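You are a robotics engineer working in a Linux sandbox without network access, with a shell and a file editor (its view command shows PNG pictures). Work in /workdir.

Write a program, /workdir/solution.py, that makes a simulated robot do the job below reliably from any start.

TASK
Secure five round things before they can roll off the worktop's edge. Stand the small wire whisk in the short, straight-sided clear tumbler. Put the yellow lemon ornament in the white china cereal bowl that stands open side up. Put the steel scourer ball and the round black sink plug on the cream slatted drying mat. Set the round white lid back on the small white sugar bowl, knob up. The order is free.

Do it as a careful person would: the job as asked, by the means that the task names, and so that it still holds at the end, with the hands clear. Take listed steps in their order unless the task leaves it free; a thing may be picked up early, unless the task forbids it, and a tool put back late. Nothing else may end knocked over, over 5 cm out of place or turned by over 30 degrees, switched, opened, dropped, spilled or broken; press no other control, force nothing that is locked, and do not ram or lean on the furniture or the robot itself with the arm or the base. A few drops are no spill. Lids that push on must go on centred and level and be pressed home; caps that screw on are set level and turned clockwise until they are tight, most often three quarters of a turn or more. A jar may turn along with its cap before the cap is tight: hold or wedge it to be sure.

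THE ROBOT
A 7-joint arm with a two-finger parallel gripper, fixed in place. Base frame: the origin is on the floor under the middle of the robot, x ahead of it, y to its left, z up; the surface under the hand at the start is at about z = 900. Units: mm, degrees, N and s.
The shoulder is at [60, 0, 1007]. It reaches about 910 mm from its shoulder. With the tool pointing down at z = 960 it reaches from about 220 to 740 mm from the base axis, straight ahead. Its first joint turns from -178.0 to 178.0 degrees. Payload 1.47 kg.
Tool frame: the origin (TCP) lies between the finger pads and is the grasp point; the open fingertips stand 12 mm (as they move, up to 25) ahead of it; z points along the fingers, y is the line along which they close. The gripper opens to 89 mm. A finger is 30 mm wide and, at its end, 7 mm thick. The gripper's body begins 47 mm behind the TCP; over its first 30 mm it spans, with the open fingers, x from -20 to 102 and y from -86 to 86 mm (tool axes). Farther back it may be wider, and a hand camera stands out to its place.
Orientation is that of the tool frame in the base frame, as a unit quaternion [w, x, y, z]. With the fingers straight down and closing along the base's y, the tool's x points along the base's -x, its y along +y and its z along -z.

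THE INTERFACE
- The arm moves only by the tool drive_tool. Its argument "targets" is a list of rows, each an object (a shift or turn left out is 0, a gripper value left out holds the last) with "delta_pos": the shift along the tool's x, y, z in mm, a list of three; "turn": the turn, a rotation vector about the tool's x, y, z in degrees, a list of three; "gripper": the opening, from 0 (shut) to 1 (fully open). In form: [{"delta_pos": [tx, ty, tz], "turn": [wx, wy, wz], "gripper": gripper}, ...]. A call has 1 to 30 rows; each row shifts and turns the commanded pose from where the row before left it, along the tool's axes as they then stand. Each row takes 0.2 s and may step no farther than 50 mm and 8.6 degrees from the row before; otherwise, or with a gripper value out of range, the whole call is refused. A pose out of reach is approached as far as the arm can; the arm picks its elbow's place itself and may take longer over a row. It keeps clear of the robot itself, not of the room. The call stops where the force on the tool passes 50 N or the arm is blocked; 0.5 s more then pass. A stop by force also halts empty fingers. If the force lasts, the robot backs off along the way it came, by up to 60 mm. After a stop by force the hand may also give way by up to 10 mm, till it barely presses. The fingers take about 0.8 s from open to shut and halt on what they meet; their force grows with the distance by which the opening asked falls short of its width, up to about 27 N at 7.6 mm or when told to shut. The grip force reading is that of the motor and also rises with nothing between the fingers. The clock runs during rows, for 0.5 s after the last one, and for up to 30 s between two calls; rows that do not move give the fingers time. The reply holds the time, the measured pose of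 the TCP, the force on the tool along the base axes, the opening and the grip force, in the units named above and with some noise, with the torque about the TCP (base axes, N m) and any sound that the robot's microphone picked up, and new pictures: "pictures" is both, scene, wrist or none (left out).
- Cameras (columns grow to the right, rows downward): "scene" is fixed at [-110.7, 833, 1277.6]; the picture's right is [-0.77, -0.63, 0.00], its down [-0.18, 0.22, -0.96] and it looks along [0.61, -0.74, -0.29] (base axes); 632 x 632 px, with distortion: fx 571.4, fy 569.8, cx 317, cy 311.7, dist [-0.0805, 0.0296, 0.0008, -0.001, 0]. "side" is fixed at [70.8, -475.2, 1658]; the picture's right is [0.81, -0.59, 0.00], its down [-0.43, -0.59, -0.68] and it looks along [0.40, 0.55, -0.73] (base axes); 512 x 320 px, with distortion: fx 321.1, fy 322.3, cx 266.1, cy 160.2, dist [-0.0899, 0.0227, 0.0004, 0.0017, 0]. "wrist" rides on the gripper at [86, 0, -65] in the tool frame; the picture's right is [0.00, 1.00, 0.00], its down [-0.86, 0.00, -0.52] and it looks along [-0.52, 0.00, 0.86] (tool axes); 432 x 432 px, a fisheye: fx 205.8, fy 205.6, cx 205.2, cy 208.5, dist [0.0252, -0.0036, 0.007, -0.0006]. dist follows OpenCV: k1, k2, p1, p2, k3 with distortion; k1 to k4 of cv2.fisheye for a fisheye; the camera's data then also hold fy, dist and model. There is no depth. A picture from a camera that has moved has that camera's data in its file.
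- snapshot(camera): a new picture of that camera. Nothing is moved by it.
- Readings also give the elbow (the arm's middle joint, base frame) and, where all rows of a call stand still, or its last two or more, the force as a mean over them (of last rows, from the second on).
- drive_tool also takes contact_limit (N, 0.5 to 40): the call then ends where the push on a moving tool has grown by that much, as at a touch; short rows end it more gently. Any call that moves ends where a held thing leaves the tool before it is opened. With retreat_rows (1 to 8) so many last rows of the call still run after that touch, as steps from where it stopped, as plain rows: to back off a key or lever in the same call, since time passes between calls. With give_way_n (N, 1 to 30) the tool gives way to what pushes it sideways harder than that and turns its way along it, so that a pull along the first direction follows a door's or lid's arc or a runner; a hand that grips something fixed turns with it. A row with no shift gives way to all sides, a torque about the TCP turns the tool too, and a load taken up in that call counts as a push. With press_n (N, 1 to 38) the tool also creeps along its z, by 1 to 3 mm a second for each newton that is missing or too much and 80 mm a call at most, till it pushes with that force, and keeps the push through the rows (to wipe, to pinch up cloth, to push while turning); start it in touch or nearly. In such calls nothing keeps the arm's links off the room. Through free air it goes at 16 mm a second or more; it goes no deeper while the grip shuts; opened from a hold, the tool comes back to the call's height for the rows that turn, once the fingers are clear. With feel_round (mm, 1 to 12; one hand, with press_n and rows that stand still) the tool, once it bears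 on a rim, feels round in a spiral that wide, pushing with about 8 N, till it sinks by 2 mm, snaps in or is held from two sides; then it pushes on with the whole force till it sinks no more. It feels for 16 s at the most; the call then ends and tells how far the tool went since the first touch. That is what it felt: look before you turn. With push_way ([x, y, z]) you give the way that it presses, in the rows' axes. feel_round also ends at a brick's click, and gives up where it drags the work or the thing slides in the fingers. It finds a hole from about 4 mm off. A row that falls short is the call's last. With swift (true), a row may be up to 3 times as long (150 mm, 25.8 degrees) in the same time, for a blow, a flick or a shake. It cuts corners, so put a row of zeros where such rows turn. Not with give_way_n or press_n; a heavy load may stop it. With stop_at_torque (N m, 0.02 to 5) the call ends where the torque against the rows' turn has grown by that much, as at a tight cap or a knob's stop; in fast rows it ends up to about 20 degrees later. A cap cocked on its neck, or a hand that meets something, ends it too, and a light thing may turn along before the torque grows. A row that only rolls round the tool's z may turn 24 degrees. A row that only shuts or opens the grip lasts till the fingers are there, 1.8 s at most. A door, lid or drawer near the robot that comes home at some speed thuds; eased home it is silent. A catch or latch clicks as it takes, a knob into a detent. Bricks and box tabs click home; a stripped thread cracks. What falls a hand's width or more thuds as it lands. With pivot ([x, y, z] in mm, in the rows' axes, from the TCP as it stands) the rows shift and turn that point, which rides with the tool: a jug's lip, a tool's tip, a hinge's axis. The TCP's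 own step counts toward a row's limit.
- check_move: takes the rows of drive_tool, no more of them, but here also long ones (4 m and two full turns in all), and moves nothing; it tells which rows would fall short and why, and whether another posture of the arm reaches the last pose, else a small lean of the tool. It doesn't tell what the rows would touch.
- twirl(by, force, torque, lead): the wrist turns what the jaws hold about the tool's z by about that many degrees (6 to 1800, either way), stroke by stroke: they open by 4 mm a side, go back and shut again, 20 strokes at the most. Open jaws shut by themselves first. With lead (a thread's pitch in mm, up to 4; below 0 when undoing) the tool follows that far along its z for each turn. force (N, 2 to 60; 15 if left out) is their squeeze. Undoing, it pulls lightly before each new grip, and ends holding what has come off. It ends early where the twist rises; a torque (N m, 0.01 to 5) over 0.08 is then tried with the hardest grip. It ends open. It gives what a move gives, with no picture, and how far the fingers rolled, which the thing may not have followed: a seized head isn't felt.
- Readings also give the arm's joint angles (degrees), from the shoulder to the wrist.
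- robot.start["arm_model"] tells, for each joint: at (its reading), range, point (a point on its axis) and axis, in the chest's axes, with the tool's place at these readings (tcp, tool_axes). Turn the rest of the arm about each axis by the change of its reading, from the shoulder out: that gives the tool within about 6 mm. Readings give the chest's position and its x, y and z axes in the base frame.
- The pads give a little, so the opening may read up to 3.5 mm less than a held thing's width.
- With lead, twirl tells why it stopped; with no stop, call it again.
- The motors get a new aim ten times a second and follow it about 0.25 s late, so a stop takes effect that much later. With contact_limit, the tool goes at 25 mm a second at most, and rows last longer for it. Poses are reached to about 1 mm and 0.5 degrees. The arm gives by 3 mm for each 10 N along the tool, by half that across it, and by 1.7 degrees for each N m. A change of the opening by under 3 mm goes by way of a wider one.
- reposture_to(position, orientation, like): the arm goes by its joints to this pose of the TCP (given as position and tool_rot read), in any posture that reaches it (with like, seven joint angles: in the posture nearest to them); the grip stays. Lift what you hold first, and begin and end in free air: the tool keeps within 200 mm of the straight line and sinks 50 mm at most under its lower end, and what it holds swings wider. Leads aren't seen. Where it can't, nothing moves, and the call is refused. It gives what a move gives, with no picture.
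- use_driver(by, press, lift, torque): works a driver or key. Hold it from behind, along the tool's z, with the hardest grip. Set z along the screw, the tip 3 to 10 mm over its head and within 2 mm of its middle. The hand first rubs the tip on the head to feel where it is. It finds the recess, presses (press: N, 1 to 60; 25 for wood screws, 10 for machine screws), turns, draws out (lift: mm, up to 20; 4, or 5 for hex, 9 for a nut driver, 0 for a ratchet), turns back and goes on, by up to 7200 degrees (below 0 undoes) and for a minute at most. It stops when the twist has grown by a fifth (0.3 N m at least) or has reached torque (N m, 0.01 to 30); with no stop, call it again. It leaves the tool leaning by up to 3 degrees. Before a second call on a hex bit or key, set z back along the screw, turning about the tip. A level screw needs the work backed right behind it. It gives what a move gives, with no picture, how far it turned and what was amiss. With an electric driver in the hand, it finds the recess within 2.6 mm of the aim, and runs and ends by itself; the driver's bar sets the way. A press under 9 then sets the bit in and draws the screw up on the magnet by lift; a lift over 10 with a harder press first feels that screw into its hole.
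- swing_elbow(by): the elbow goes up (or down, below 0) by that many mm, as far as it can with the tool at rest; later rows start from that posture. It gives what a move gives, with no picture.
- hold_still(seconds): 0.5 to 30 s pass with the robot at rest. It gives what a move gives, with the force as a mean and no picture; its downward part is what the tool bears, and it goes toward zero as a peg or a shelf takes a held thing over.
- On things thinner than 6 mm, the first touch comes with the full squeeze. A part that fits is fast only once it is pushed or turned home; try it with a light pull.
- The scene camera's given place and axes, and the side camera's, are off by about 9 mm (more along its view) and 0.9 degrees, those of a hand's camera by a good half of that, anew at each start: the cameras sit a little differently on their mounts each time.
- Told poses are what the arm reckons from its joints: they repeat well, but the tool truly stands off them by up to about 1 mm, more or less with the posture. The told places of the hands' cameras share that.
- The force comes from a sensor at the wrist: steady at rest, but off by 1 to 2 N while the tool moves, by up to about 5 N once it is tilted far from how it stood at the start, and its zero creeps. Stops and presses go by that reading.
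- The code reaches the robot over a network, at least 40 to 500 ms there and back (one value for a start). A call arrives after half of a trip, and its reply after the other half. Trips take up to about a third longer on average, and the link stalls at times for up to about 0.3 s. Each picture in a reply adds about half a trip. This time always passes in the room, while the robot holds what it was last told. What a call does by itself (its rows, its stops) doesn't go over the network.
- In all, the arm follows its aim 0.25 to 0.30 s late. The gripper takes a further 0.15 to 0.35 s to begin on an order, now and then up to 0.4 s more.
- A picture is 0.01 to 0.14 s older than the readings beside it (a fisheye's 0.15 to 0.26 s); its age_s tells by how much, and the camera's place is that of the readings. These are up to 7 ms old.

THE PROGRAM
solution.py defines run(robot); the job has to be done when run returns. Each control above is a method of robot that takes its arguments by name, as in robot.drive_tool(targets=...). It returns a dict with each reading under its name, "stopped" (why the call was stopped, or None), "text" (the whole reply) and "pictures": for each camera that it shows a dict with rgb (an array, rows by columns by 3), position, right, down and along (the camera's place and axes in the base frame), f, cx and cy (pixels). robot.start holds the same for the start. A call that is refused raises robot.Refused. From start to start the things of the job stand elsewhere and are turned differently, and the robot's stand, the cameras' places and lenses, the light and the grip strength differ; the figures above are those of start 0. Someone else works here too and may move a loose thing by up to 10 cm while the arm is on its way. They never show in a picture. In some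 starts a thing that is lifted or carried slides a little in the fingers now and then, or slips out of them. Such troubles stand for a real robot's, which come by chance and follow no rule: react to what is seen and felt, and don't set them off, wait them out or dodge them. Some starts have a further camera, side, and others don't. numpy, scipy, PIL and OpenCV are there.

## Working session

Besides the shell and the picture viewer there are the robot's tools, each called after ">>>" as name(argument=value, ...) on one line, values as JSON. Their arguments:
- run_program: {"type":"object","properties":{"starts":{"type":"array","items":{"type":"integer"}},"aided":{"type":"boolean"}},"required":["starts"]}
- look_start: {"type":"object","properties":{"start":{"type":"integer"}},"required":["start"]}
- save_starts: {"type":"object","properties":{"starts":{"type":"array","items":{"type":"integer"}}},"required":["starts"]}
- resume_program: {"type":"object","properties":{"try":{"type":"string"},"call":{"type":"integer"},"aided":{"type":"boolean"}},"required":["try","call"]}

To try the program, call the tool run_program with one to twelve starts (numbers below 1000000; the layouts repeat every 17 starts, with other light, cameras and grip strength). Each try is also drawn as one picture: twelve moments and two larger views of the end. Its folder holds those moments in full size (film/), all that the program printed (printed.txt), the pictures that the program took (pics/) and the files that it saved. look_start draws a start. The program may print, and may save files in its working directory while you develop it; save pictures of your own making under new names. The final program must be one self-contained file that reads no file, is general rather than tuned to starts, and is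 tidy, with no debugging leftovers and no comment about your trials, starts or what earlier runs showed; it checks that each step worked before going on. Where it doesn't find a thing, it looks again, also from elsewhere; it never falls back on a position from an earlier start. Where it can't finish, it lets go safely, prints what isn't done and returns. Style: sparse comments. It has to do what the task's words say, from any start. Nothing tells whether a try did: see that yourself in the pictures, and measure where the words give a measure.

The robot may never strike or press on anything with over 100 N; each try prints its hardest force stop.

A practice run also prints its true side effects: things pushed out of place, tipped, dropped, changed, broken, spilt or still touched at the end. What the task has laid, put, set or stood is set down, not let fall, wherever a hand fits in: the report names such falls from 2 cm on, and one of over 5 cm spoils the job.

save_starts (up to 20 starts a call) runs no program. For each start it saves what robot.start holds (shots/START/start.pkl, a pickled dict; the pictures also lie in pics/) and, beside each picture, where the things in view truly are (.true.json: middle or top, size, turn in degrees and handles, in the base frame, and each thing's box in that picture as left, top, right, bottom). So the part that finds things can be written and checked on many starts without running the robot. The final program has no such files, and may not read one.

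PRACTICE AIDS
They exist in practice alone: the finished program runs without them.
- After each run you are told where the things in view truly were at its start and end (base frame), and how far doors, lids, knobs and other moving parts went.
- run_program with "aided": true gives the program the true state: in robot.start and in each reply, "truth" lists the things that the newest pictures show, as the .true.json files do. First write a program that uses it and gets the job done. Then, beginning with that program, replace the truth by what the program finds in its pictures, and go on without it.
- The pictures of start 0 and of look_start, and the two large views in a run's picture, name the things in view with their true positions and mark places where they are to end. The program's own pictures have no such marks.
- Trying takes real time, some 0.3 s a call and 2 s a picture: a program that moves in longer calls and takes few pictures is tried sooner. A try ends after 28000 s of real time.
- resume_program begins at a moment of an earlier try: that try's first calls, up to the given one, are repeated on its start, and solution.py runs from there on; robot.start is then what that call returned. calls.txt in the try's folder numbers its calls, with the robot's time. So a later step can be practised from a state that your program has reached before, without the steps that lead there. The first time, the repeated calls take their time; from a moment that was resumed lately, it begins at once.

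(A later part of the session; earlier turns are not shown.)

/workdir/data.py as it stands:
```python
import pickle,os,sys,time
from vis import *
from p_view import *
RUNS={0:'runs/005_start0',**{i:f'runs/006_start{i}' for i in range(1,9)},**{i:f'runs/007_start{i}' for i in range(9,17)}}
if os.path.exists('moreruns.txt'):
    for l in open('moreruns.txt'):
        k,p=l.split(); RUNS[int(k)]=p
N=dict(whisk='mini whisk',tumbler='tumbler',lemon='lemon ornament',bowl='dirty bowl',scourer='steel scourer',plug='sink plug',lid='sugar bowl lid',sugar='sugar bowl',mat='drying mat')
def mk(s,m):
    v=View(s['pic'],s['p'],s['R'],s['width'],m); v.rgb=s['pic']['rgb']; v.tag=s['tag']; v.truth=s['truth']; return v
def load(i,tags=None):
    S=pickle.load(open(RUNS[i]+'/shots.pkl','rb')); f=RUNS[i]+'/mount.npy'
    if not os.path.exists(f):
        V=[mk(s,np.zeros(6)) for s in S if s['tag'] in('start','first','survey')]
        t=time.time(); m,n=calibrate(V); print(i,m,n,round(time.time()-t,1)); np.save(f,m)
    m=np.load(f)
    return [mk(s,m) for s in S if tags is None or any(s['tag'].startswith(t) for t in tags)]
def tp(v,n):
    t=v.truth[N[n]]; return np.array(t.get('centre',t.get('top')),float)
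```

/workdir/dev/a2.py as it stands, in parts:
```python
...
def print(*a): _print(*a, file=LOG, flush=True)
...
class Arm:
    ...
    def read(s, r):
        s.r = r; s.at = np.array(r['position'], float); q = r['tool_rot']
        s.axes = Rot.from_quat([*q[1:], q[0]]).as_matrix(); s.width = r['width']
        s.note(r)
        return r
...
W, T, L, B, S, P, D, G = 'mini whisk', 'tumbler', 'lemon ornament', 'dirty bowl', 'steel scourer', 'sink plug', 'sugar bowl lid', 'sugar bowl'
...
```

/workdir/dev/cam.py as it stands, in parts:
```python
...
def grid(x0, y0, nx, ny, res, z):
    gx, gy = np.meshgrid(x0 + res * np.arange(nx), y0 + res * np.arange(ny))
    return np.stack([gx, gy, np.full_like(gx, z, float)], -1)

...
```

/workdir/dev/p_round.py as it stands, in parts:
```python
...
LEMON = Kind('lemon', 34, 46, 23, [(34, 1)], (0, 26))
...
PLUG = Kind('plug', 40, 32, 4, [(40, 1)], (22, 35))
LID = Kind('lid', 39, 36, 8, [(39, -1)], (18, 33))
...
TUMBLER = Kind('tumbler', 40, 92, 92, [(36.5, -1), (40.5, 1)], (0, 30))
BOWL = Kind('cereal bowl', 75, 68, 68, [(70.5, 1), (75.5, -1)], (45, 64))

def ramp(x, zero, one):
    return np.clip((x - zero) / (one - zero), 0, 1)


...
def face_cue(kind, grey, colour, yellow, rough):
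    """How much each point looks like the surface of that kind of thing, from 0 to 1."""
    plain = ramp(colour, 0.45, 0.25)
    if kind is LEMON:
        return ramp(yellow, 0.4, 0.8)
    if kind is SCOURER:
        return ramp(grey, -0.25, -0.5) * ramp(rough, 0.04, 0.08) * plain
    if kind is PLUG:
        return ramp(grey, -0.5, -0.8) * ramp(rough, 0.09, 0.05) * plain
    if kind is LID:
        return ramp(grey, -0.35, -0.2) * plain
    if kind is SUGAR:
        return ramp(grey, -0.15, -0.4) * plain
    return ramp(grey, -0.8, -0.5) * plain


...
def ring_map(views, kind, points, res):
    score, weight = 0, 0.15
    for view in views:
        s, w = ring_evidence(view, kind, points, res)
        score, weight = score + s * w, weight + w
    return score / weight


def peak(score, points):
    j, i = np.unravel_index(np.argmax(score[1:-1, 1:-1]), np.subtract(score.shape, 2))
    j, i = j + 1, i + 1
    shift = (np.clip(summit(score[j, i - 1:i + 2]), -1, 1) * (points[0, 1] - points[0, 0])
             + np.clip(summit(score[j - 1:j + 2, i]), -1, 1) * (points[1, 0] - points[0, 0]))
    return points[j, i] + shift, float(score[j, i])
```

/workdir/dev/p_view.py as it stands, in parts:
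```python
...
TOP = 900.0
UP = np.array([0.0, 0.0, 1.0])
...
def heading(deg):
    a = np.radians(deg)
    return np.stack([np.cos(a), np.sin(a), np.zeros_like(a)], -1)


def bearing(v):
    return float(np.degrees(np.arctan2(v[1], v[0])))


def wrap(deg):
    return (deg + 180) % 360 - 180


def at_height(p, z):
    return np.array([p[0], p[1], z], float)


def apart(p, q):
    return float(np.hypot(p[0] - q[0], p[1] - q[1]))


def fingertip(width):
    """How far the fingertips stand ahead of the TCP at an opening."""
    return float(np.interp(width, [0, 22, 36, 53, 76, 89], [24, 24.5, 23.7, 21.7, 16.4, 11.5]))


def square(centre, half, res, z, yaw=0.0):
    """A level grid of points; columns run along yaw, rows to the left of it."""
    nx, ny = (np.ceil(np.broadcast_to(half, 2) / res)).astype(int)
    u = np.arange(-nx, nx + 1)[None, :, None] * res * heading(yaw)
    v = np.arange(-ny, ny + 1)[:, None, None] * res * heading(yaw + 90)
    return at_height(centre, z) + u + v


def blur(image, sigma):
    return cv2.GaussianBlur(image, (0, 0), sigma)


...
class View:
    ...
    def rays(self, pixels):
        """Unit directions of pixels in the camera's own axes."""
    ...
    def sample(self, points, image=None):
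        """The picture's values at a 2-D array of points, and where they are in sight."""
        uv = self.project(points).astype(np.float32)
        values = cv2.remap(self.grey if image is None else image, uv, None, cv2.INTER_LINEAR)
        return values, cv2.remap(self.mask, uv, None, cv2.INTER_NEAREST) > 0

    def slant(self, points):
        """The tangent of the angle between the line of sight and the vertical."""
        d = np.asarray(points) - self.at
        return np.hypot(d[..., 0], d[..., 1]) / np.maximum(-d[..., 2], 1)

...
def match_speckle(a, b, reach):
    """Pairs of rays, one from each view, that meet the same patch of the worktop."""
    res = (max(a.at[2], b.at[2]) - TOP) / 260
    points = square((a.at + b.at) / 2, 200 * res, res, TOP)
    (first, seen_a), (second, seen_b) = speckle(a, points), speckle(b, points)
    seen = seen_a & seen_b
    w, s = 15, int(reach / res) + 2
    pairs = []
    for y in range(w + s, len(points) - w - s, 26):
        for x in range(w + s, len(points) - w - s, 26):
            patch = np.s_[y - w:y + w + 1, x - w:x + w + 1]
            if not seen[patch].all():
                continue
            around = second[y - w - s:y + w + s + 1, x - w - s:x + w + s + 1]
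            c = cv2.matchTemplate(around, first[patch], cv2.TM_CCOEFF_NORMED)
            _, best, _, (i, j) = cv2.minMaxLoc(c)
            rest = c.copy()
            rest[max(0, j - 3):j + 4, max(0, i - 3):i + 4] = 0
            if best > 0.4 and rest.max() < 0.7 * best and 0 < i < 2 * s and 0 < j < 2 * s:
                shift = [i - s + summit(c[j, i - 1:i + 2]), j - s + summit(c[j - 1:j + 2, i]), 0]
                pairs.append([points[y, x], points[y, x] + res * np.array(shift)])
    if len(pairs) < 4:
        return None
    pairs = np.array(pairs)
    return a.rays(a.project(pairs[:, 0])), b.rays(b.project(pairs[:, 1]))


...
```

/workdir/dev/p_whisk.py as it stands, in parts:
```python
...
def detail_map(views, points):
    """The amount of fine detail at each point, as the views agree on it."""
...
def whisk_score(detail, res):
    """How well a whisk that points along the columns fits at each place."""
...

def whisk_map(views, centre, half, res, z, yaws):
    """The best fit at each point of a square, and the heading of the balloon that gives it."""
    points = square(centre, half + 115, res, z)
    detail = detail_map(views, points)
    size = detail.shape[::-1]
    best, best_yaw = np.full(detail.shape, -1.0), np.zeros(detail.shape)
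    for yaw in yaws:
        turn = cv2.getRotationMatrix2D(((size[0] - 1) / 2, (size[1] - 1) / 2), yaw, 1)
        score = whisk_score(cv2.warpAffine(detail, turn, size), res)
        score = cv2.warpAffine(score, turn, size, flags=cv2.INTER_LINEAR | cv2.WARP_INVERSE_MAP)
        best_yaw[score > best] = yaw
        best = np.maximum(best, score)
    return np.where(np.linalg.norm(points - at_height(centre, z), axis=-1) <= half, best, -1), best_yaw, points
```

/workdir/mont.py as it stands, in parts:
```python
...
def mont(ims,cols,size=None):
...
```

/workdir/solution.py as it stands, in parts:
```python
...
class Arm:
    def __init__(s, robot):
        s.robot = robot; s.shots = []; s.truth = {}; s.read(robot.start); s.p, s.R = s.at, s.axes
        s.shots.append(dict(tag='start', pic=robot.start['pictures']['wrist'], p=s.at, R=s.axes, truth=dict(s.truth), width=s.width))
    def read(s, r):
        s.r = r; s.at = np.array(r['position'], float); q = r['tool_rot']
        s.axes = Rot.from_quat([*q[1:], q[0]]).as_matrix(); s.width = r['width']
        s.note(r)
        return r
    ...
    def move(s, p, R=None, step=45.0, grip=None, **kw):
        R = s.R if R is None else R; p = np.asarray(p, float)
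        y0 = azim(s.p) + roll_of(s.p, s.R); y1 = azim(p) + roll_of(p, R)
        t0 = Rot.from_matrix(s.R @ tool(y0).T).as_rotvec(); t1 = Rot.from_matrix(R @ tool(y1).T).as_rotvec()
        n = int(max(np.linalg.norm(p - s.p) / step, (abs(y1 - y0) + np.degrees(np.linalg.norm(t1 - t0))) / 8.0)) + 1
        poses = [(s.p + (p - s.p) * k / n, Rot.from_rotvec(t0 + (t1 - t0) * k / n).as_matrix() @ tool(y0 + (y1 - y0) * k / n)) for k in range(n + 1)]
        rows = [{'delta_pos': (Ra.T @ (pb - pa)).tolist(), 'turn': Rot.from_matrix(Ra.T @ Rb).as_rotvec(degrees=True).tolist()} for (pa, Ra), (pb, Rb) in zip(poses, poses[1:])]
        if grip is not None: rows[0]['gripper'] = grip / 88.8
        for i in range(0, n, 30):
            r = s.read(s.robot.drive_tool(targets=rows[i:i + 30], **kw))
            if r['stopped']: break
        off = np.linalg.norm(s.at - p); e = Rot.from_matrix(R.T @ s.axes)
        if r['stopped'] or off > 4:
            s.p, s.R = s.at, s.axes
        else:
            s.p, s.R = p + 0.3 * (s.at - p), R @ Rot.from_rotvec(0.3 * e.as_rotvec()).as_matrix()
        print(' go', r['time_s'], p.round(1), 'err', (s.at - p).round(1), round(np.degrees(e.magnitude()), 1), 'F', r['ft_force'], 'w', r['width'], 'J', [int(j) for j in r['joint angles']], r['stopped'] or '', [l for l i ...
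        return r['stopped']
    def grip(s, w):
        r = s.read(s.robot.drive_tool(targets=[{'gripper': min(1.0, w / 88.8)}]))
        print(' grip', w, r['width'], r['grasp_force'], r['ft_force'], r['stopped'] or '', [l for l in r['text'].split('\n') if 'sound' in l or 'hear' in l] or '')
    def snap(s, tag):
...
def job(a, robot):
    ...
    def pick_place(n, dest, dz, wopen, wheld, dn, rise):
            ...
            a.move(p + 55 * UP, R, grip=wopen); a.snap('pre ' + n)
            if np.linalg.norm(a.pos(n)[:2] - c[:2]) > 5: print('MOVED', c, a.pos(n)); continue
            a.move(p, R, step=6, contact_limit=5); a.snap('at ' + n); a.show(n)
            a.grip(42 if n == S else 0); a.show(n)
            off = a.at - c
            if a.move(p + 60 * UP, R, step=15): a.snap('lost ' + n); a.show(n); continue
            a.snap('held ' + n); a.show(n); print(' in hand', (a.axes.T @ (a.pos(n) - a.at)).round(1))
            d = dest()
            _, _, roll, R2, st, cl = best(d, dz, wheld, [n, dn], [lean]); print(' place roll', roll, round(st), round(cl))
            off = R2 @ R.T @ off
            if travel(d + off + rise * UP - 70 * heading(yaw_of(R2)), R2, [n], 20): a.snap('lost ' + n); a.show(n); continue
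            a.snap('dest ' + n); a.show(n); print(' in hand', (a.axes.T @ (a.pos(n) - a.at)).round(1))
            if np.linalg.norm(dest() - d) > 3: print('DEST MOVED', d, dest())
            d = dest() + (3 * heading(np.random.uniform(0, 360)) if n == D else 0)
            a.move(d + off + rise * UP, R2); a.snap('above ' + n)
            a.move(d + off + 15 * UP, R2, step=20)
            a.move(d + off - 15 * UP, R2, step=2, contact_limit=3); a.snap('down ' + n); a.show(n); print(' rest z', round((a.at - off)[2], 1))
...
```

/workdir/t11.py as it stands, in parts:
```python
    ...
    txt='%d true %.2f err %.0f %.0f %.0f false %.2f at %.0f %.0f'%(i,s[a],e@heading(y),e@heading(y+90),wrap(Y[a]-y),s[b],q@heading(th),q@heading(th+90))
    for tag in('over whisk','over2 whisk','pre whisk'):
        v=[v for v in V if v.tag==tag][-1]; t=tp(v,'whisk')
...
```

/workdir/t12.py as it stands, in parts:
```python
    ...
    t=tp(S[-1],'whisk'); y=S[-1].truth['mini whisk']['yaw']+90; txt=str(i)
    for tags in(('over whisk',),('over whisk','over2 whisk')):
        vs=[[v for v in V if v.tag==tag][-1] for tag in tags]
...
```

View /workdir/v/a.png

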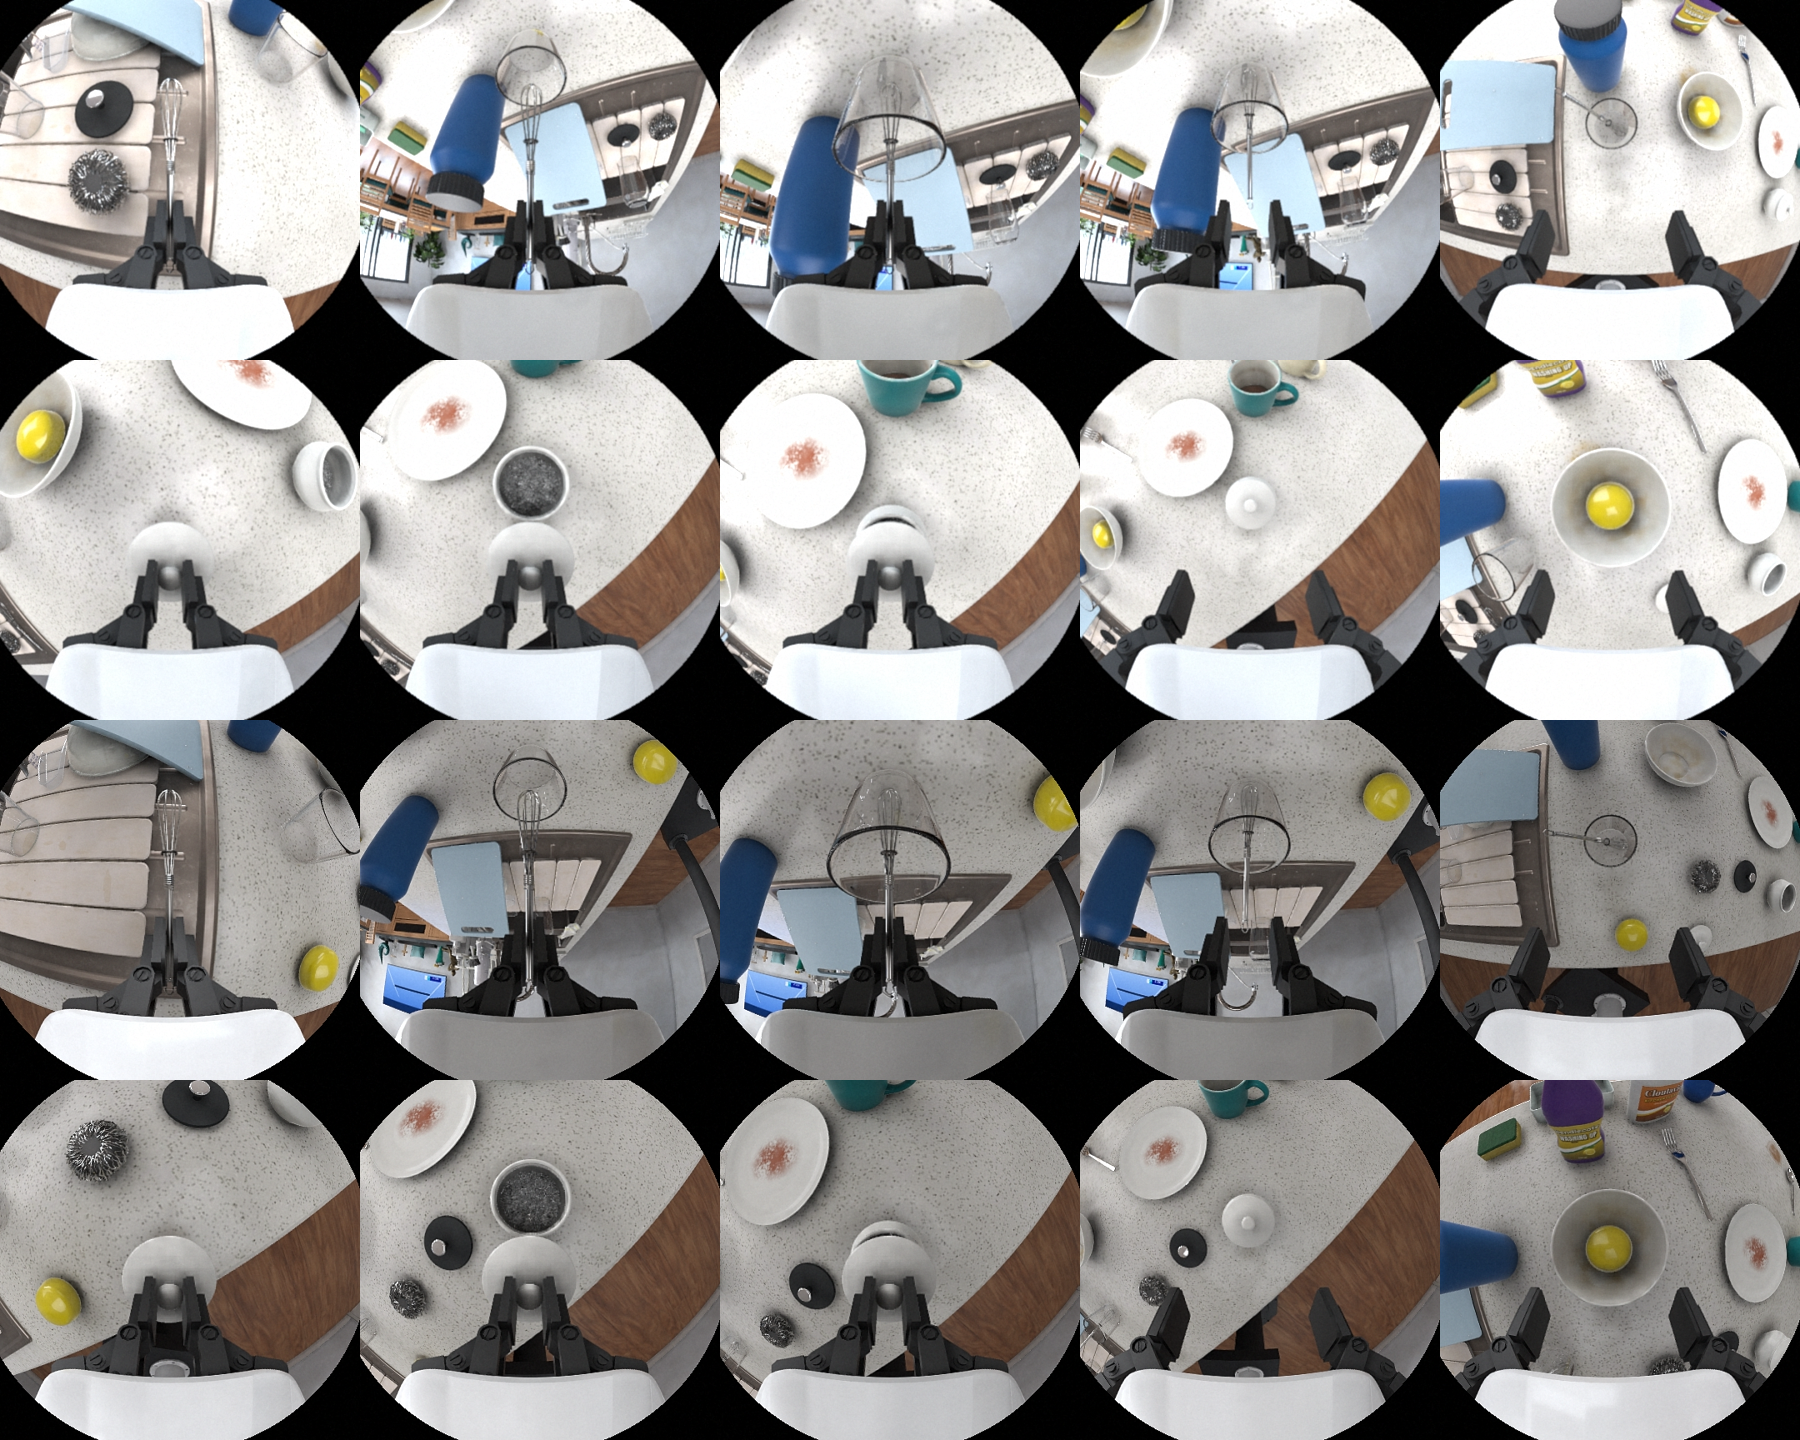

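```bash
cd /workdir; cat > t19.py <<'EOF'
from data import *
from p_room import *
def standing(views,t):
    # score of handle sticking out of the tumbler
    best=(-1,0,0)
    fines=[]
    for view in views:
        fine=np.sqrt(blur((view.grey-blur(view.grey,1.0))**2,0.6)); fines.append(fine/(fine+0.04))
    az=np.arange(0,360,2.0); d=heading(az)[:,None]; n=heading(az+90)[:,None]
    for lean in (32,36,40,44):
        s=np.r_[np.arange(-60,-8,4),np.arange(10,60,4)][None,:,None]
        P=at_height(t,992)+33*d+s*(np.sin(np.radians(lean))*d+np.cos(np.radians(lean))*UP)
        sc=[]
        for v,f in zip(views,fines):
            c,seen=v.sample(P,f); l=v.sample(P+7*n,f)[0]; r=v.sample(P-7*n,f)[0]
            k=(c-np.maximum(l,r))*seen
            sc.append(k.mean(1))
        sc=np.mean(sc,0); best=max(best,(round(float(sc.max()),2),az[sc.argmax()],lean))
    return best
for i in range(17):
    V=load(i); g=lambda tag:[v for v in V if v.tag==tag]
    txt=str(i)
    for n,k,z in(('lid',LID,958),('lemon',LEMON,908),('plug',PLUG,913),('scourer',SCOURER,913)):
        for vs in(g('after2 '+N[n])[-1:],g('final')):
            t=tp(vs[-1],n); P=square(t,k.radius+40,1.5,z+k.level); p,a=peak(ring_map(vs,k,P,1.5),P); txt+=' %.2f/%.0f'%(a,apart(p,t))
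        txt+=' |'
    v=g('down whisk')[-1]; t=tp(v,'tumbler'); P=square(t,80,1.5,992); p,a=peak(ring_map([v],TUMBLER,P,1.5),P); txt+=' tumb %.2f/%.0f'%(a,apart(p,t))
    v=g('after2 whisk')[-1]; y=bearing(tp(v,'whisk')-t)
    a=standing([v],t); b=standing(g('final'),t); S=sorted(g('survey'),key=lambda v:v.slant(t))
    print(txt,'stand',a[0],round(wrap(a[1]-y)),a[2],b[0],round(wrap(b[1]-y)),'neg',standing(S[:1],t)[0],standing(S[:2],t)[0])
EOF
python t19.py
```

```text
0 0.39/2 0.77/3 | 0.64/4 0.69/3 | 0.85/1 0.55/2 | 0.67/3 0.64/2 | tumb 0.20/2 stand 0.2 5 32 0.03 -165 neg 0.03 0.02
1 0.41/5 0.79/3 | 0.64/2 0.65/3 | 0.85/1 0.63/3 | 0.70/2 0.67/5 | tumb 0.18/75 stand 0.23 5 44 0.06 5 neg 0.09 -0.0
2 0.62/2 0.78/1 | 0.68/1 0.66/2 | 0.85/2 0.67/1 | 0.72/2 0.67/1 | tumb 0.15/35 stand 0.18 -3 32 0.05 -3 neg 0.09 0.02
3 0.73/2 0.43/3 | 0.67/3 0.63/4 | 0.85/3 0.71/2 | 0.72/4 0.61/2 | tumb 0.19/79 stand 0.19 0 36 0.05 -2 neg 0.02 0.0
4 0.70/3 0.74/3 | 0.64/1 0.66/2 | 0.85/1 0.57/3 | 0.69/2 0.50/5 | tumb 0.13/58 stand 0.13 0 36 0.01 2 neg 0.01 0.03
5 0.61/3 0.73/2 | 0.66/3 0.67/1 | 0.85/1 0.58/0 | 0.72/3 0.63/1 | tumb 0.19/3 stand 0.22 0 40 0.05 0 neg 0.05 -0.0
6 0.41/2 0.77/1 | 0.66/2 0.68/1 | 0.85/1 0.71/1 | 0.70/3 0.69/3 | tumb 0.21/78 stand 0.2 1 44 0.07 3 neg 0.06 0.01
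7 0.66/1 0.73/1 | 0.71/2 0.65/2 | 0.80/1 0.66/1 | 0.75/3 0.65/3 | tumb 0.15/77 stand 0.2 0 44 0.07 0 neg 0.02 -0.01
8 0.72/3 0.56/5 | 0.66/2 0.62/4 | 0.85/4 0.60/2 | 0.71/2 0.68/3 | tumb 0.15/77 stand 0.22 7 44 0.09 7 neg 0.05 0.01
9 0.44/2 0.78/2 | 0.70/3 0.69/3 | 0.85/1 0.72/0 | 0.72/3 0.65/2 | tumb 0.13/77 stand 0.22 -1 36 0.05 -3 neg 0.01 -0.0
10 0.39/1 0.67/0 | 0.64/0 0.68/2 | 0.86/1 0.56/2 | 0.54/4 0.63/1 | tumb 0.15/77 stand 0.18 -2 40 0.02 -2 neg 0.03 0.01
11 0.48/1 0.81/2 | 0.64/3 0.64/2 | 0.85/1 0.69/2 | 0.72/3 0.71/4 | tumb 0.23/78 stand 0.13 -1 44 0.06 1 neg 0.12 -0.0
12 0.70/2 0.61/2 | 0.67/2 0.62/1 | 0.83/2 0.67/1 | 0.74/5 0.63/2 | tumb 0.17/78 stand 0.22 -1 44 0.07 -1 neg 0.02 0.02
13 0.53/2 0.77/2 | 0.66/3 0.69/5 | 0.86/2 0.67/1 | 0.67/3 0.65/3 | tumb 0.15/76 stand 0.07 2 44 0.03 0 neg 0.05 0.02
14 0.59/1 0.73/0 | 0.65/1 0.65/0 | 0.84/1 0.69/2 | 0.71/1 0.65/1 | tumb 0.16/76 stand 0.27 -1 44 0.06 -1 neg 0.1 0.01
15 0.58/2 0.75/2 | 0.66/3 0.66/3 | 0.84/2 0.71/2 | 0.76/4 0.63/2 | tumb 0.18/77 stand 0.23 4 36 0.08 4 neg 0.04 0.01
16 0.61/3 0.82/2 | 0.66/2 0.65/2 | 0.84/3 0.54/1 | 0.72/3 0.61/3 | tumb 0.20/78 stand 0.18 -2 32 -0.0 172 neg 0.03 0.01
```

```bash
cd /workdir; python - <<'EOF'
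s=open('dev/p_whisk.py').read()
a=s.index("def whisk_map")
s=s[:a]+'''def without_long_lines(detail, overview, res):
    """Blanks the gaps, rims and edges that run along the grid for more than a whisk's length."""
    n = int(220 / res)
    overview = ndimage.maximum_filter(overview, 2)
    lines = np.maximum(*(ndimage.grey_opening(overview, size) for size in ((1, n), (n, 1))))
    level = np.median(overview[overview > 0])
    return np.where(lines > level + 0.08, np.minimum(detail, level), detail).astype(np.float32)


def whisk_map(detail, res, turns):
    """The best fit at each cell, and the turn from the grid's columns that gives it."""
    size = detail.shape[::-1]
    best, best_turn = np.zeros(detail.shape), np.zeros(detail.shape)
    for turn in turns:
        warp = cv2.getRotationMatrix2D(((size[0] - 1) / 2, (size[1] - 1) / 2), turn, 1)
        score = whisk_score(cv2.warpAffine(detail, warp, size), res)
        score = cv2.warpAffine(score, warp, size, flags=cv2.INTER_LINEAR | cv2.WARP_INVERSE_MAP)
        best_turn[score > best] = turn
        best = np.maximum(best, score)
    return best, best_turn


def align_whisk(views, centre, yaw):
    """Shifts and turns the whisk's outline until it holds the most detail."""
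    y, x = np.mgrid[-18:19, -100:101]
    half = np.interp(x, [-88, -86, 5, 60, 78, 88, 91], [0, 4, 4.5, 11.5, 11.5, 7, 0], -9, -9)
    inside = ramp(half - np.abs(y), -1, 1)
    border = ramp(ndimage.distance_transform_edt(inside < 0.5), 9, 6) * (1 - inside)
    template = (inside / inside.sum() - border / border.sum()).astype(np.float32)
    fits = []
    for turn in yaw + np.arange(-5, 5.1, 1):
        points = square(centre, (116, 26), 1, centre[2], turn)
        score = cv2.matchTemplate(detail_map(views, points), template, cv2.TM_CCORR)
        fits.append((*peak(score, points[18:-18, 100:-100]), turn))
    centre, score, yaw = max(fits, key=lambda fit: fit[1])
    return centre, yaw, score
'''
open('dev/p_whisk.py','w').write(s)
EOF
cat > t20.py <<'EOF'
from data import *
from p_whisk import *
t0=time.time(); ims=[]
def rep(s,Y,P,t,y,th,mat,R):
    Y=Y+th; d=np.linalg.norm(P[...,:2]-t[:2],axis=2); near=(d<25)&(abs(wrap(Y-y))<20)
    a=np.unravel_index(np.where(near,s,-1).argmax(),s.shape); b=np.unravel_index(np.where(~near&((d>45)|(abs(wrap(Y-y))>20))&R,s,-1).argmax(),s.shape)
    e=P[a]-t; q=P[b]-mat
    return ' | %.2f err %3.0f %2.0f %2.0f false %.2f at %4.0f %4.0f %4.0f'%(s[a],e@heading(y),e@heading(y+90),wrap(Y[a]-y),s[b],q@heading(th),q@heading(th+90),wrap(Y[b]-y)),P[a],Y[a]
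for i in range(17):
    V=load(i); S=[v for v in V if v.tag in('first','survey')]; th=S[-1].truth['drying mat']['yaw']+90; mat=tp(S[-1],'mat')
    t=tp(S[-1],'whisk'); y=S[-1].truth['mini whisk']['yaw']+90
    P=square(mat-300*heading(th+90),650,2,906,th); D=detail_map(S,P); D2=without_long_lines(D,D,2)
    if i in(3,12): ims.append((D2*300).clip(0,255).astype(np.uint8))
    R=(np.linalg.norm(P[...,:2],axis=2)<880)&((P-mat)@heading(th)>-290)
    txt=str(i)+rep(*whisk_map(D2,2,np.arange(0,360,3.)),P,t,y,th,mat,R)[0]
    vs=[[v for v in V if v.tag=='over whisk'][-1]]
    P=square(t,300,1.5,906,th); D=without_long_lines(detail_map(vs,P),detail_map(S,P),1.5)
    x,c,yy=rep(*whisk_map(D,1.5,np.arange(0,360,3.)),P,t,y,th,mat,np.linalg.norm(P-t,axis=2)<140); txt+=x
    for tag in('over whisk','over2 whisk','pre whisk'):
        c2,y2,sc=align_whisk([[v for v in V if v.tag==tag][-1]],c,yy); e=c2-t
        txt+=' | %.2f %4.1f %4.1f %2.0f'%(sc,e@heading(y),e@heading(y+90),wrap(y2-y))
    print(txt)
print((time.time()-t0)/17); cv2.imwrite('v/a.png',mont(ims,2))
EOF
python t20.py
```

```text
0 | 0.14 err  -7  1  3 false 0.15 at  258 -650    9 | 0.23 err -17 -1  0 false 0.10 at  -20 -100  105 | 0.33 -0.7 -0.6  0 | 0.28 -0.6 -0.7  0 | 0.27 -0.5 -1.2  1
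1 | 0.16 err  -2  1  0 false 0.11 at -234  344   -6 | 0.33 err   1 -0  0 false 0.17 at  -62  -65  135 | 0.43  2.1  1.2  0 | 0.40  4.1  1.2  0 | 0.38  3.7  0.6  1
2 | 0.21 err   1 -1  0 false 0.12 at -222 -460   90 | 0.36 err   2  1  0 false 0.18 at -137   -6 -102 | 0.43  2.8 -0.5  0 | 0.42  5.0 -0.7  0 | 0.39  4.5 -1.2  0
3 | 0.16 err  -1 -1  0 false 0.17 at   14 -942    3 | 0.32 err   0  0  0 false 0.16 at -137   -6 -102 | 0.37  1.9 -2.0  0 | 0.36  2.6 -2.2  0 | 0.33  1.9 -2.3  0
4 | 0.14 err  -3  2  3 false 0.08 at  -78 -944    0 | 0.24 err   2  3  0 false 0.15 at  -63  -31 -138 | 0.35  3.3  0.9  0 | 0.33  4.5  0.6  0 | 0.30  4.9  0.7  0
5 | 0.23 err   1 -1  0 false 0.15 at  260 -652    9 | 0.35 err   0  0  0 false 0.15 at -137  -11 -102 | 0.42  2.2 -1.4  0 | 0.41  4.1 -1.6  0 | 0.36  4.5 -1.7  0
6 | 0.23 err  -1 -1  0 false 0.13 at  168   94    0 | 0.33 err  -1  0  0 false 0.17 at -138   -7 -102 | 0.45  2.1 -1.0  0 | 0.44  3.1 -0.8  0 | 0.39  2.8 -0.4  0
7 | 0.24 err   1 -1  0 false 0.17 at  -38 -944    0 | 0.33 err   3  1  0 false 0.17 at -137   -7 -102 | 0.39  3.6 -0.5  0 | 0.38  5.2 -0.7  0 | 0.34  4.7 -1.2  0
8 | 0.18 err   1  2  0 false 0.13 at  -88  210    0 | 0.31 err   0  3  0 false 0.14 at -139   -7 -102 | 0.41  2.8  2.2  0 | 0.38  4.6  2.5  1 | 0.35  3.8  3.1  1
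9 | 0.20 err  -7 -1  0 false 0.15 at    6 -942    3 | 0.28 err   0  0  0 false 0.07 at  -10 -131 -174 | 0.41  2.3 -0.9  0 | 0.38  2.8 -1.2  0 | 0.33  2.0 -1.3  0
10 | 0.14 err   2  1  0 false 0.12 at   14 -942    3 | 0.23 err  -2 -1  0 false 0.09 at    7 -152  165 | 0.33  1.6 -0.1  0 | 0.32  2.7 -0.9  0 | 0.31  2.4 -1.0  1
11 | 0.20 err -13 -0  0 false 0.14 at   50  244   -6 | 0.30 err   3 -2  0 false 0.10 at   -4 -153  165 | 0.43  1.7 -0.5  0 | 0.40  3.0 -0.9  0 | 0.37  3.8 -0.9  0
12 | 0.23 err   0 -2  0 false 0.13 at -146  344   -6 | 0.32 err   1 -0  0 false 0.09 at    2 -121   -6 | 0.39  2.4 -1.5  0 | 0.38  4.6 -1.7  0 | 0.38  4.1 -2.0  0
13 | 0.15 err  -3  1 -3 false 0.10 at -290  342   -6 | 0.33 err  -3  2  0 false 0.13 at -221  -86  -93 | 0.44  0.5 -0.4  0 | 0.44  1.2 -0.4  0 | 0.42  1.1 -0.8  0
14 | 0.19 err  -7 -1  0 false 0.12 at   48  244   -9 | 0.33 err   0  1  0 false 0.10 at -187  -26   90 | 0.42  3.1  0.3  0 | 0.41  4.2  0.1  0 | 0.39  3.9 -0.2  0
15 | 0.21 err  -1 -1  0 false 0.15 at  -50 -944    0 | 0.33 err  -1  0  0 false 0.10 at    8 -130 -171 | 0.42  0.8 -1.1  0 | 0.41  2.1 -1.4  0 | 0.40  1.5 -1.2  0
16 | 0.11 err -12 -1  0 false 0.09 at -124  158   78 | 0.24 err   0  0  0 false 0.05 at -234 -108  -93 | 0.32  1.4 -2.0  0 | 0.27  4.4 -2.1  0 | 0.25  3.7 -3.2  1
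6.576281757915721
```

```bash
cd /workdir; cat > t21.py <<'EOF'
from data import *
from p_round import *
for i in range(17):
    V=load(i); row=[]
    for n,k in (('plug',PLUG),('lid',LID),('lemon',LEMON)):
        v=[v for v in V if v.tag=='over '+N[n]][-1]; t=tp(v,n)
        P=square(t,k.radius+30,1,TOP+k.level); p,a=peak(ring_map([v],k,P,1),P); y=bearing(v.tool_axes[:,0]); e=p-t
        h=[v for v in V if v.tag=='held '+N[n]][-1]; o=h.tool_axes.T@(tp(h,n)-h.tcp)
        row+=[e@heading(y+90)-o[1]]
    mids=[]
    for tag in('held sugar bowl lid','dest sugar bowl lid','pre sugar bowl lid'):
        v=[v for v in V if v.tag==tag][-1]; ys=np.arange(-45,45.01,0.25)
        Q=np.array([[(15,y,z) for y in ys] for z in np.arange(4,19,1.0)])
        g=np.exp(v.sample(v.tcp+Q@v.tool_axes.T)[0]); g=g/np.percentile(g,85); g=g.clip(0,0.6)
        c=[np.abs(np.roll(g,-s,1)-np.roll(g,-s,1)[:,::-1])[:,30:-30].mean() for s in range(-20,21)]
        mids.append(-(np.argmin(c)-20)*0.25)
    print(i,np.round(row,1),round(np.mean(row),1),mids)
EOF
python t21.py
```

```text
0 [ 0.4  0.  -0.2] 0.1 [np.float64(-1.25), np.float64(-0.5), np.float64(5.0)]
1 [0.4 1.6 0. ] 0.7 [np.float64(0.0), np.float64(-0.25), np.float64(-0.25)]
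2 [ 0.8  0.8 -0.3] 0.5 [np.float64(0.25), np.float64(0.0), np.float64(0.25)]
3 [-2.1 -2.4 -1.8] -2.1 [np.float64(-2.25), np.float64(-2.5), np.float64(-2.5)]
4 [-0.2 -2.   0.1] -0.7 [np.float64(-1.0), np.float64(-0.75), np.float64(-1.0)]
5 [-0.2 -1.2 -1.7] -1.0 [np.float64(-1.0), np.float64(-0.75), np.float64(-0.75)]
6 [-0.5 -1.4 -1. ] -1.0 [np.float64(-1.0), np.float64(-1.0), np.float64(-1.0)]
7 [-0.4  0.3  0.1] -0.0 [np.float64(-0.5), np.float64(-0.25), np.float64(-0.25)]
8 [1.6 0.7 2.1] 1.5 [np.float64(1.0), np.float64(1.0), np.float64(1.25)]
9 [-1.1 -1.3 -1.1] -1.2 [np.float64(-1.75), np.float64(-1.75), np.float64(-1.5)]
10 [-0.5 -1.9 -1. ] -1.1 [np.float64(-1.0), np.float64(-1.5), np.float64(-1.25)]
11 [ 0.  -0.4  0. ] -0.1 [np.float64(-0.75), np.float64(-0.75), np.float64(-0.75)]
12 [-0.9 -1.  -1.3] -1.1 [np.float64(-1.5), np.float64(-0.75), np.float64(-1.5)]
13 [-0.3  0.1 -1.1] -0.5 [np.float64(-0.75), np.float64(-0.5), np.float64(-0.5)]
14 [0.8 1.2 1.5] 1.2 [np.float64(-0.25), np.float64(-0.25), np.float64(-0.25)]
15 [-1.5 -2.4 -1.4] -1.8 [np.float64(-2.5), np.float64(-2.5), np.float64(-2.0)]
16 [-1.4 -1.2 -1. ] -1.2 [np.float64(-1.75), np.float64(-2.0), np.float64(-1.75)]
```

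```bash
cd /workdir; cat > t22.py <<'EOF'
from data import *
def midline(views):
    v=views[0]; ys=np.arange(-62,62.01,0.25)
    Q=np.array([[(15,y,z) for y in ys] for z in np.arange(-12,7,1.0)])
    g=np.mean([np.exp(w.sample(w.tcp+Q@w.tool_axes.T)[0]) for w in views],0)
    e=np.gradient(np.minimum(g,0.5),axis=1)*(abs(ys)>32)
    c=[(np.roll(e,-s,1)*-np.roll(e,-s,1)[:,::-1]).sum() for s in range(-20,21)]
    return -(np.argmax(c)-20)*0.25,g
ref=[0.1,.7,.5,-2.1,-.7,-1,-1,0,1.5,-1.2,-1.1,-.1,-1.1,-.5,1.2,-1.8,-1.2]; ims=[]
for i in range(17):
    m,g=midline(load(i,['first','survey'])); print(ref[i],m,end=' | ')
EOF
python t22.py
```

```text
0.1 -0.75 | 0.7 0.0 | 0.5 -0.25 | -2.1 -2.25 | -0.7 -0.5 | -1 -0.5 | -1 -1.0 | 0 0.0 | 1.5 0.5 | -1.2 -1.5 | -1.1 -1.5 | -0.1 -0.25 | -1.1 -1.75 | -0.5 0.25 | 1.2 -0.25 | -1.8 -1.75 | -1.2 -1.5 | 
```

```bash
cd /workdir; cat > dev/1_see.py <<'EOF'
"""Puts five round things away, finding everything in the pictures of the hand camera."""
from collections import namedtuple

import cv2
import numpy as np
from scipy import ndimage
from scipy.optimize import least_squares
from scipy.spatial.transform import Rotation as Rot

TOP = 900.0
UP = np.array([0.0, 0.0, 1.0])
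SHOULDER = np.array([60.0, 0.0, 1007.0])
OPEN = 88.8
REACH = 620.0
SURVEY_HEIGHT = 1180.0
MAT_HEIGHT, SLAT_PITCH = 13.0, 55.0
BOWL_FLOOR, TUMBLER_FLOOR, LID_SEAT = 8.0, 10.0, 58.0

# level: height of the outline; edges: (radius, 1 if brighter outside); face: a ring of surface within the outline;
# sure: the least score that counts as a find
Kind = namedtuple('Kind', 'name radius height level edges face sure')
LEMON = Kind('lemon', 34, 46, 23, ((34, 1),), (0, 26), 0.4)
SCOURER = Kind('scourer', 36, 35, 19, ((34.5, 1),), (10, 28), 0.42)
PLUG = Kind('sink plug', 40, 32, 5, ((40, 1),), (22, 35), 0.42)
LID = Kind('lid', 39, 36, 10, ((39, -1),), (18, 33), 0.5)
SUGAR = Kind('sugar bowl', 45, 65, 65, ((34, 1), (39.5, -1)), (0, 16), 0.45)
TUMBLER = Kind('tumbler', 40, 92, 92, ((36.5, -1), (40.5, 1)), (0, 30), 0.42)
BOWL = Kind('cereal bowl', 75, 68, 68, ((70.5, 1), (75.5, -1)), (45, 64), 0.3)
WHISK = Kind('whisk', 88, 20, 6, (), (), 0.2)
ROUND = (SCOURER, PLUG, LEMON, LID, SUGAR, TUMBLER, BOWL)
CONTAINER = {LEMON: BOWL, LID: SUGAR, WHISK: TUMBLER}

# the point `height` over the thing's foot goes `depth` behind the fingertips; openings before, asked for and held
Grip = namedtuple('Grip', 'height depth opening squeeze width')
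GRIPS = {SCOURER: Grip(17, 11, OPEN, 40, 43), PLUG: Grip(29, 15, 50, 0, 21), LEMON: Grip(23, 9, OPEN, 0, 68),
         LID: Grip(30, 7, 50, 0, 20), WHISK: Grip(0, 0, 26, 0, 5.6)}

# (place along the whisk, half width), from the handle to the balloon
WHISK_OUTLINE = [(-62, 2), (-40, 2), (-18, 2), (4, 3), (28, 5), (52, 8), (74, 9)]

# (heading off the worktop's depth, distance from the shoulder, lean)
SWEEP = [(36, 420, 15), (12, 340, 15), (-15, 340, 15), (-42, 400, 15),
         (-42, 620, 25), (-22, 620, 25), (-2, 620, 25), (20, 620, 25)]
WIDE_SWEEP = [(55, 420, 15), (25, 480, 20), (0, 480, 20), (-28, 500, 20), (-60, 450, 15),
              (-58, 650, 28), (-32, 660, 28), (-12, 660, 28), (9, 660, 28)]


class Setback(Exception):
    """A step did not work; it may be tried again."""


class Missing(Exception):
    """A thing is not to be found."""


# ---------------------------------------------------------------- geometry

def heading(deg):
    a = np.radians(deg)
    return np.stack([np.cos(a), np.sin(a), np.zeros_like(a)], -1)


def bearing(v):
    return float(np.degrees(np.arctan2(v[1], v[0])))


def azimuth(p):
    return bearing(p - SHOULDER)


def wrap(deg):
    return (deg + 180) % 360 - 180


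def at_height(p, z):
    return np.array([p[0], p[1], z], float)


def apart(p, q):
    return np.linalg.norm(np.asarray(p)[..., :2] - np.asarray(q)[..., :2], axis=-1)


def square(centre, half, res, z, yaw=0.0):
    """A level grid of points; columns run along yaw, rows to the left of it."""
    nx, ny = np.ceil(np.broadcast_to(half, 2) / res).astype(int)
    u = np.arange(-nx, nx + 1)[None, :, None] * res * heading(yaw)
    v = np.arange(-ny, ny + 1)[:, None, None] * res * heading(yaw + 90)
    return at_height(centre, z) + u + v


def fingertip(width):
    """How far the fingertips stand ahead of the TCP at an opening."""
    return float(np.interp(width, [0, 22, 36, 53, 76, 89], [24, 24.5, 23.7, 21.7, 16.4, 11.5]))


def blur(image, sigma):
    return cv2.GaussianBlur(image, (0, 0), sigma)


def ramp(x, zero, one):
    return np.clip((x - zero) / (one - zero), 0, 1)


def summit(three):
    bend = three[0] - 2 * three[1] + three[2]
    return float(np.clip(0.5 * (three[0] - three[2]) / bend, -1, 1)) if bend < 0 else 0.0


def peak(score, points):
    j, i = np.add(np.unravel_index(np.argmax(score[1:-1, 1:-1]), np.subtract(score.shape, 2)), 1)
    shift = (summit(score[j, i - 1:i + 2]) * (points[0, 1] - points[0, 0])
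             + summit(score[j - 1:j + 2, i]) * (points[1, 0] - points[0, 0]))
    return points[j, i] + shift, float(score[j, i])


# ---------------------------------------------------------------- hand camera

class View:
    """One fisheye picture. mount corrects the camera's seat (mm and degrees, in its own axes)."""

    def __init__(self, picture, tcp, tool_axes, width, mount, load=None):
        self.told_at = np.array(picture['position'], float)
        u, _, vt = np.linalg.svd(np.stack([picture['right'], picture['down'], picture['along']], 1))
        self.told_axes = u @ vt
        self.f = np.array([picture['f'], picture.get('fy', picture['f'])], float)
        self.c = np.array([picture['cx'], picture['cy']], float)
        self.k = np.array(picture['dist'], float)
        self.tcp, self.tool_axes, self.width, self.load = tcp, tool_axes, width, load
        self.log = np.log(np.asarray(picture['rgb'], np.float32) + 8)
        self.seat(mount)
        seen = self.log[self.mask > 0]
        self.log -= np.median(seen[seen.min(1) >= np.percentile(seen.min(1), 70)], 0)
        self.grey = self.log.mean(2)
        fine = np.sqrt(blur((self.grey - blur(self.grey, 1.0)) ** 2, 0.6))
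        self.detail = fine / (fine + 0.04)

    def pose(self, mount):
        turn = Rot.from_rotvec(mount[3:], degrees=True).as_matrix()
        return self.told_at + self.told_axes @ mount[:3], self.told_axes @ turn

    def seat(self, mount):
        """Places the camera and masks what the lens's rim, the hand and its load hide."""
        self.at, self.axes = self.pose(mount)
        rows, cols = np.indices(self.log.shape[:2])
        u, v = (cols - self.c[0]) / self.f[0], (rows - self.c[1]) / self.f[1]
        palm = self.project(self.from_tool([(38, y, -53) for y in range(-60, 61, 20)]))
        self.mask = ((np.hypot(u, v) < 1.08) & (rows < np.interp(cols, *palm.T))).astype(np.uint8)
        w, t = self.width / 2, fingertip(self.width)
        levels = [(t, w, w + 7), (t - 14, w, w + 12), (t - 36, w - 2, w + 14), (t - 52, w - 6, w + 28),
                  (-55, 0.5 * w, w + 48)]
        solids = [[(x, side * y, z) for z, *ys in pair for y in ys for x in (-17, 17)]
                  for side in (-1, 1) for pair in zip(levels, levels[1:])]
        hand = np.zeros_like(self.mask)
        for solid in solids + ([] if self.load is None else [self.load]):
            cv2.fillConvexPoly(hand, cv2.convexHull(self.project(self.from_tool(solid)).astype(np.int32)), 1)
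        margin = 7 if np.any(mount) else 31
        self.mask[cv2.dilate(hand, np.ones((margin, margin), np.uint8)) > 0] = 0

    def from_tool(self, points):
        return self.tcp + np.asarray(points) @ self.tool_axes.T

    def project(self, points):
        d = (np.asarray(points) - self.at) @ self.axes
        r = np.hypot(d[..., 0], d[..., 1]) + 1e-9
        t = np.arctan2(r, d[..., 2])
        return self.c + self.f * d[..., :2] * (t * self.bulge(np.minimum(t, 1.5)) / r)[..., None]

    def bulge(self, t):
        t2, k = t * t, self.k
        return 1 + t2 * (k[0] + t2 * (k[1] + t2 * (k[2] + t2 * k[3])))

    def ray(self, points):
        """Unit directions to points, in the camera's own axes."""
        d = (points - self.at) @ self.axes
        return d / np.linalg.norm(d, axis=-1, keepdims=True)

    def sample(self, points, image=None):
        """An image's values at a 2-D array of points, and where these are in sight."""
        uv = self.project(points).astype(np.float32)
        values = cv2.remap(self.grey if image is None else image, uv, None, cv2.INTER_LINEAR)
        return values, cv2.remap(self.mask, uv, None, cv2.INTER_NEAREST) > 0

    def slant(self, points):
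        """The tangent of the angle between the line of sight and the vertical."""
        return apart(points, self.at) / np.maximum(self.at[2] - points[..., 2], 1)

    def shows(self, centre, radius):
        rim = centre + radius * heading(np.arange(0, 360, 15.0))[None]
        return self.sample(rim)[1].mean() > 0.9 and self.slant(centre) < 0.9


def speckle(view, points):
    grey, seen = view.sample(points)
    return np.clip(blur(grey, 0.8) - blur(grey, 3), -0.04, 0.04), seen & (view.slant(points) < 1.3)


def match_speckle(a, b, reach):
    """Pairs of rays, one from each view, that meet the same patch of the worktop."""
    res = (max(a.at[2], b.at[2]) - TOP) / 260
    points = square((a.at + b.at) / 2, 200 * res, res, TOP)
    (first, seen_a), (second, seen_b) = speckle(a, points), speckle(b, points)
    seen = seen_a & seen_b
    w, s = 15, int(reach / res) + 2
    pairs = []
    for y in range(w + s, len(points) - w - s, 26):
        for x in range(w + s, len(points) - w - s, 26):
            patch = np.s_[y - w:y + w + 1, x - w:x + w + 1]
            if not seen[patch].all():
                continue
            around = second[y - w - s:y + w + s + 1, x - w - s:x + w + s + 1]
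            c = cv2.matchTemplate(around, first[patch], cv2.TM_CCOEFF_NORMED)
            _, best, _, (i, j) = cv2.minMaxLoc(c)
            rest = c.copy()
            rest[max(0, j - 3):j + 4, max(0, i - 3):i + 4] = 0
            if best > 0.4 and rest.max() < 0.7 * best and 0 < i < 2 * s and 0 < j < 2 * s:
                shift = [i - s + summit(c[j, i - 1:i + 2]), j - s + summit(c[j - 1:j + 2, i]), 0]
                pairs.append([points[y, x], points[y, x] + res * np.array(shift)])
    if len(pairs) < 4:
        return None
    pairs = np.array(pairs)
    return a.ray(pairs[:, 0]), b.ray(pairs[:, 1])


def finger_midline(views):
    """Where along the tool's y the middle between the open fingers appears."""
    ys = np.arange(-62, 62.1, 0.25)
    faces = np.array([[(15, y, z) for y in ys] for z in range(-12, 7)])
    mean = np.mean([np.exp(view.sample(view.from_tool(faces))[0]) for view in views], 0)
    edges = np.gradient(np.minimum(mean, 0.5), axis=1) * (np.abs(ys) > 32)

    def symmetry(shift):
        moved = np.roll(edges, -shift, 1)
        return -(moved * moved[:, ::-1]).sum()

    return 0.25 * max(range(-16, 17), key=symmetry)


def calibrate(views):
    """Seats the camera so that all views agree about the worktop's speckle and the fingers look centred."""
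    def hits(view, rays, trial):
        at, axes = view.pose(trial)
        d = rays @ axes.T
        return at[:2] + d[:, :2] * ((TOP - at[2]) / d[:, 2:])

    def misses(trial):
        gaps = [(hits(a, rays[0], trial) - hits(b, rays[1], trial)).ravel() for a, b, rays in pairs if rays]
        return np.concatenate(gaps + [trial[:3] / 5, trial[3:] / 0.5])

    mount = np.zeros(6)
    for reach in (28, 5):
        pairs = [(a, b, match_speckle(a, b, reach)) for i, a in enumerate(views) for b in views[:i]
                 if apart(a.at, b.at) < 1.2 * (a.at[2] - TOP)]
        for scale in (3.0, 0.7):
            mount = least_squares(misses, mount, loss='cauchy', f_scale=scale).x
        for view in views:
            view.seat(mount)
    trace('calibrated', mount.round(1), int((np.abs(misses(mount)) < 1).sum()) // 2, finger_midline(views))  #dev
    mount[0] -= finger_midline(views)
    for view in views:
        view.seat(mount)
    return mount


def mosaic(views, points, images):
    """The views' images blended on a grid, favouring those taken from overhead."""
    total, weight = 0, 1e-6
    for view, image in zip(views, images):
        value, seen = view.sample(points, image)
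        w = seen / (1 + view.slant(points) ** 2) ** 3
        total, weight = total + value * w, weight + w
    return (total / weight).astype(np.float32), weight > 1e-3


# ---------------------------------------------------------------- round things

def face_cue(kind, grey, colour, yellow, rough):
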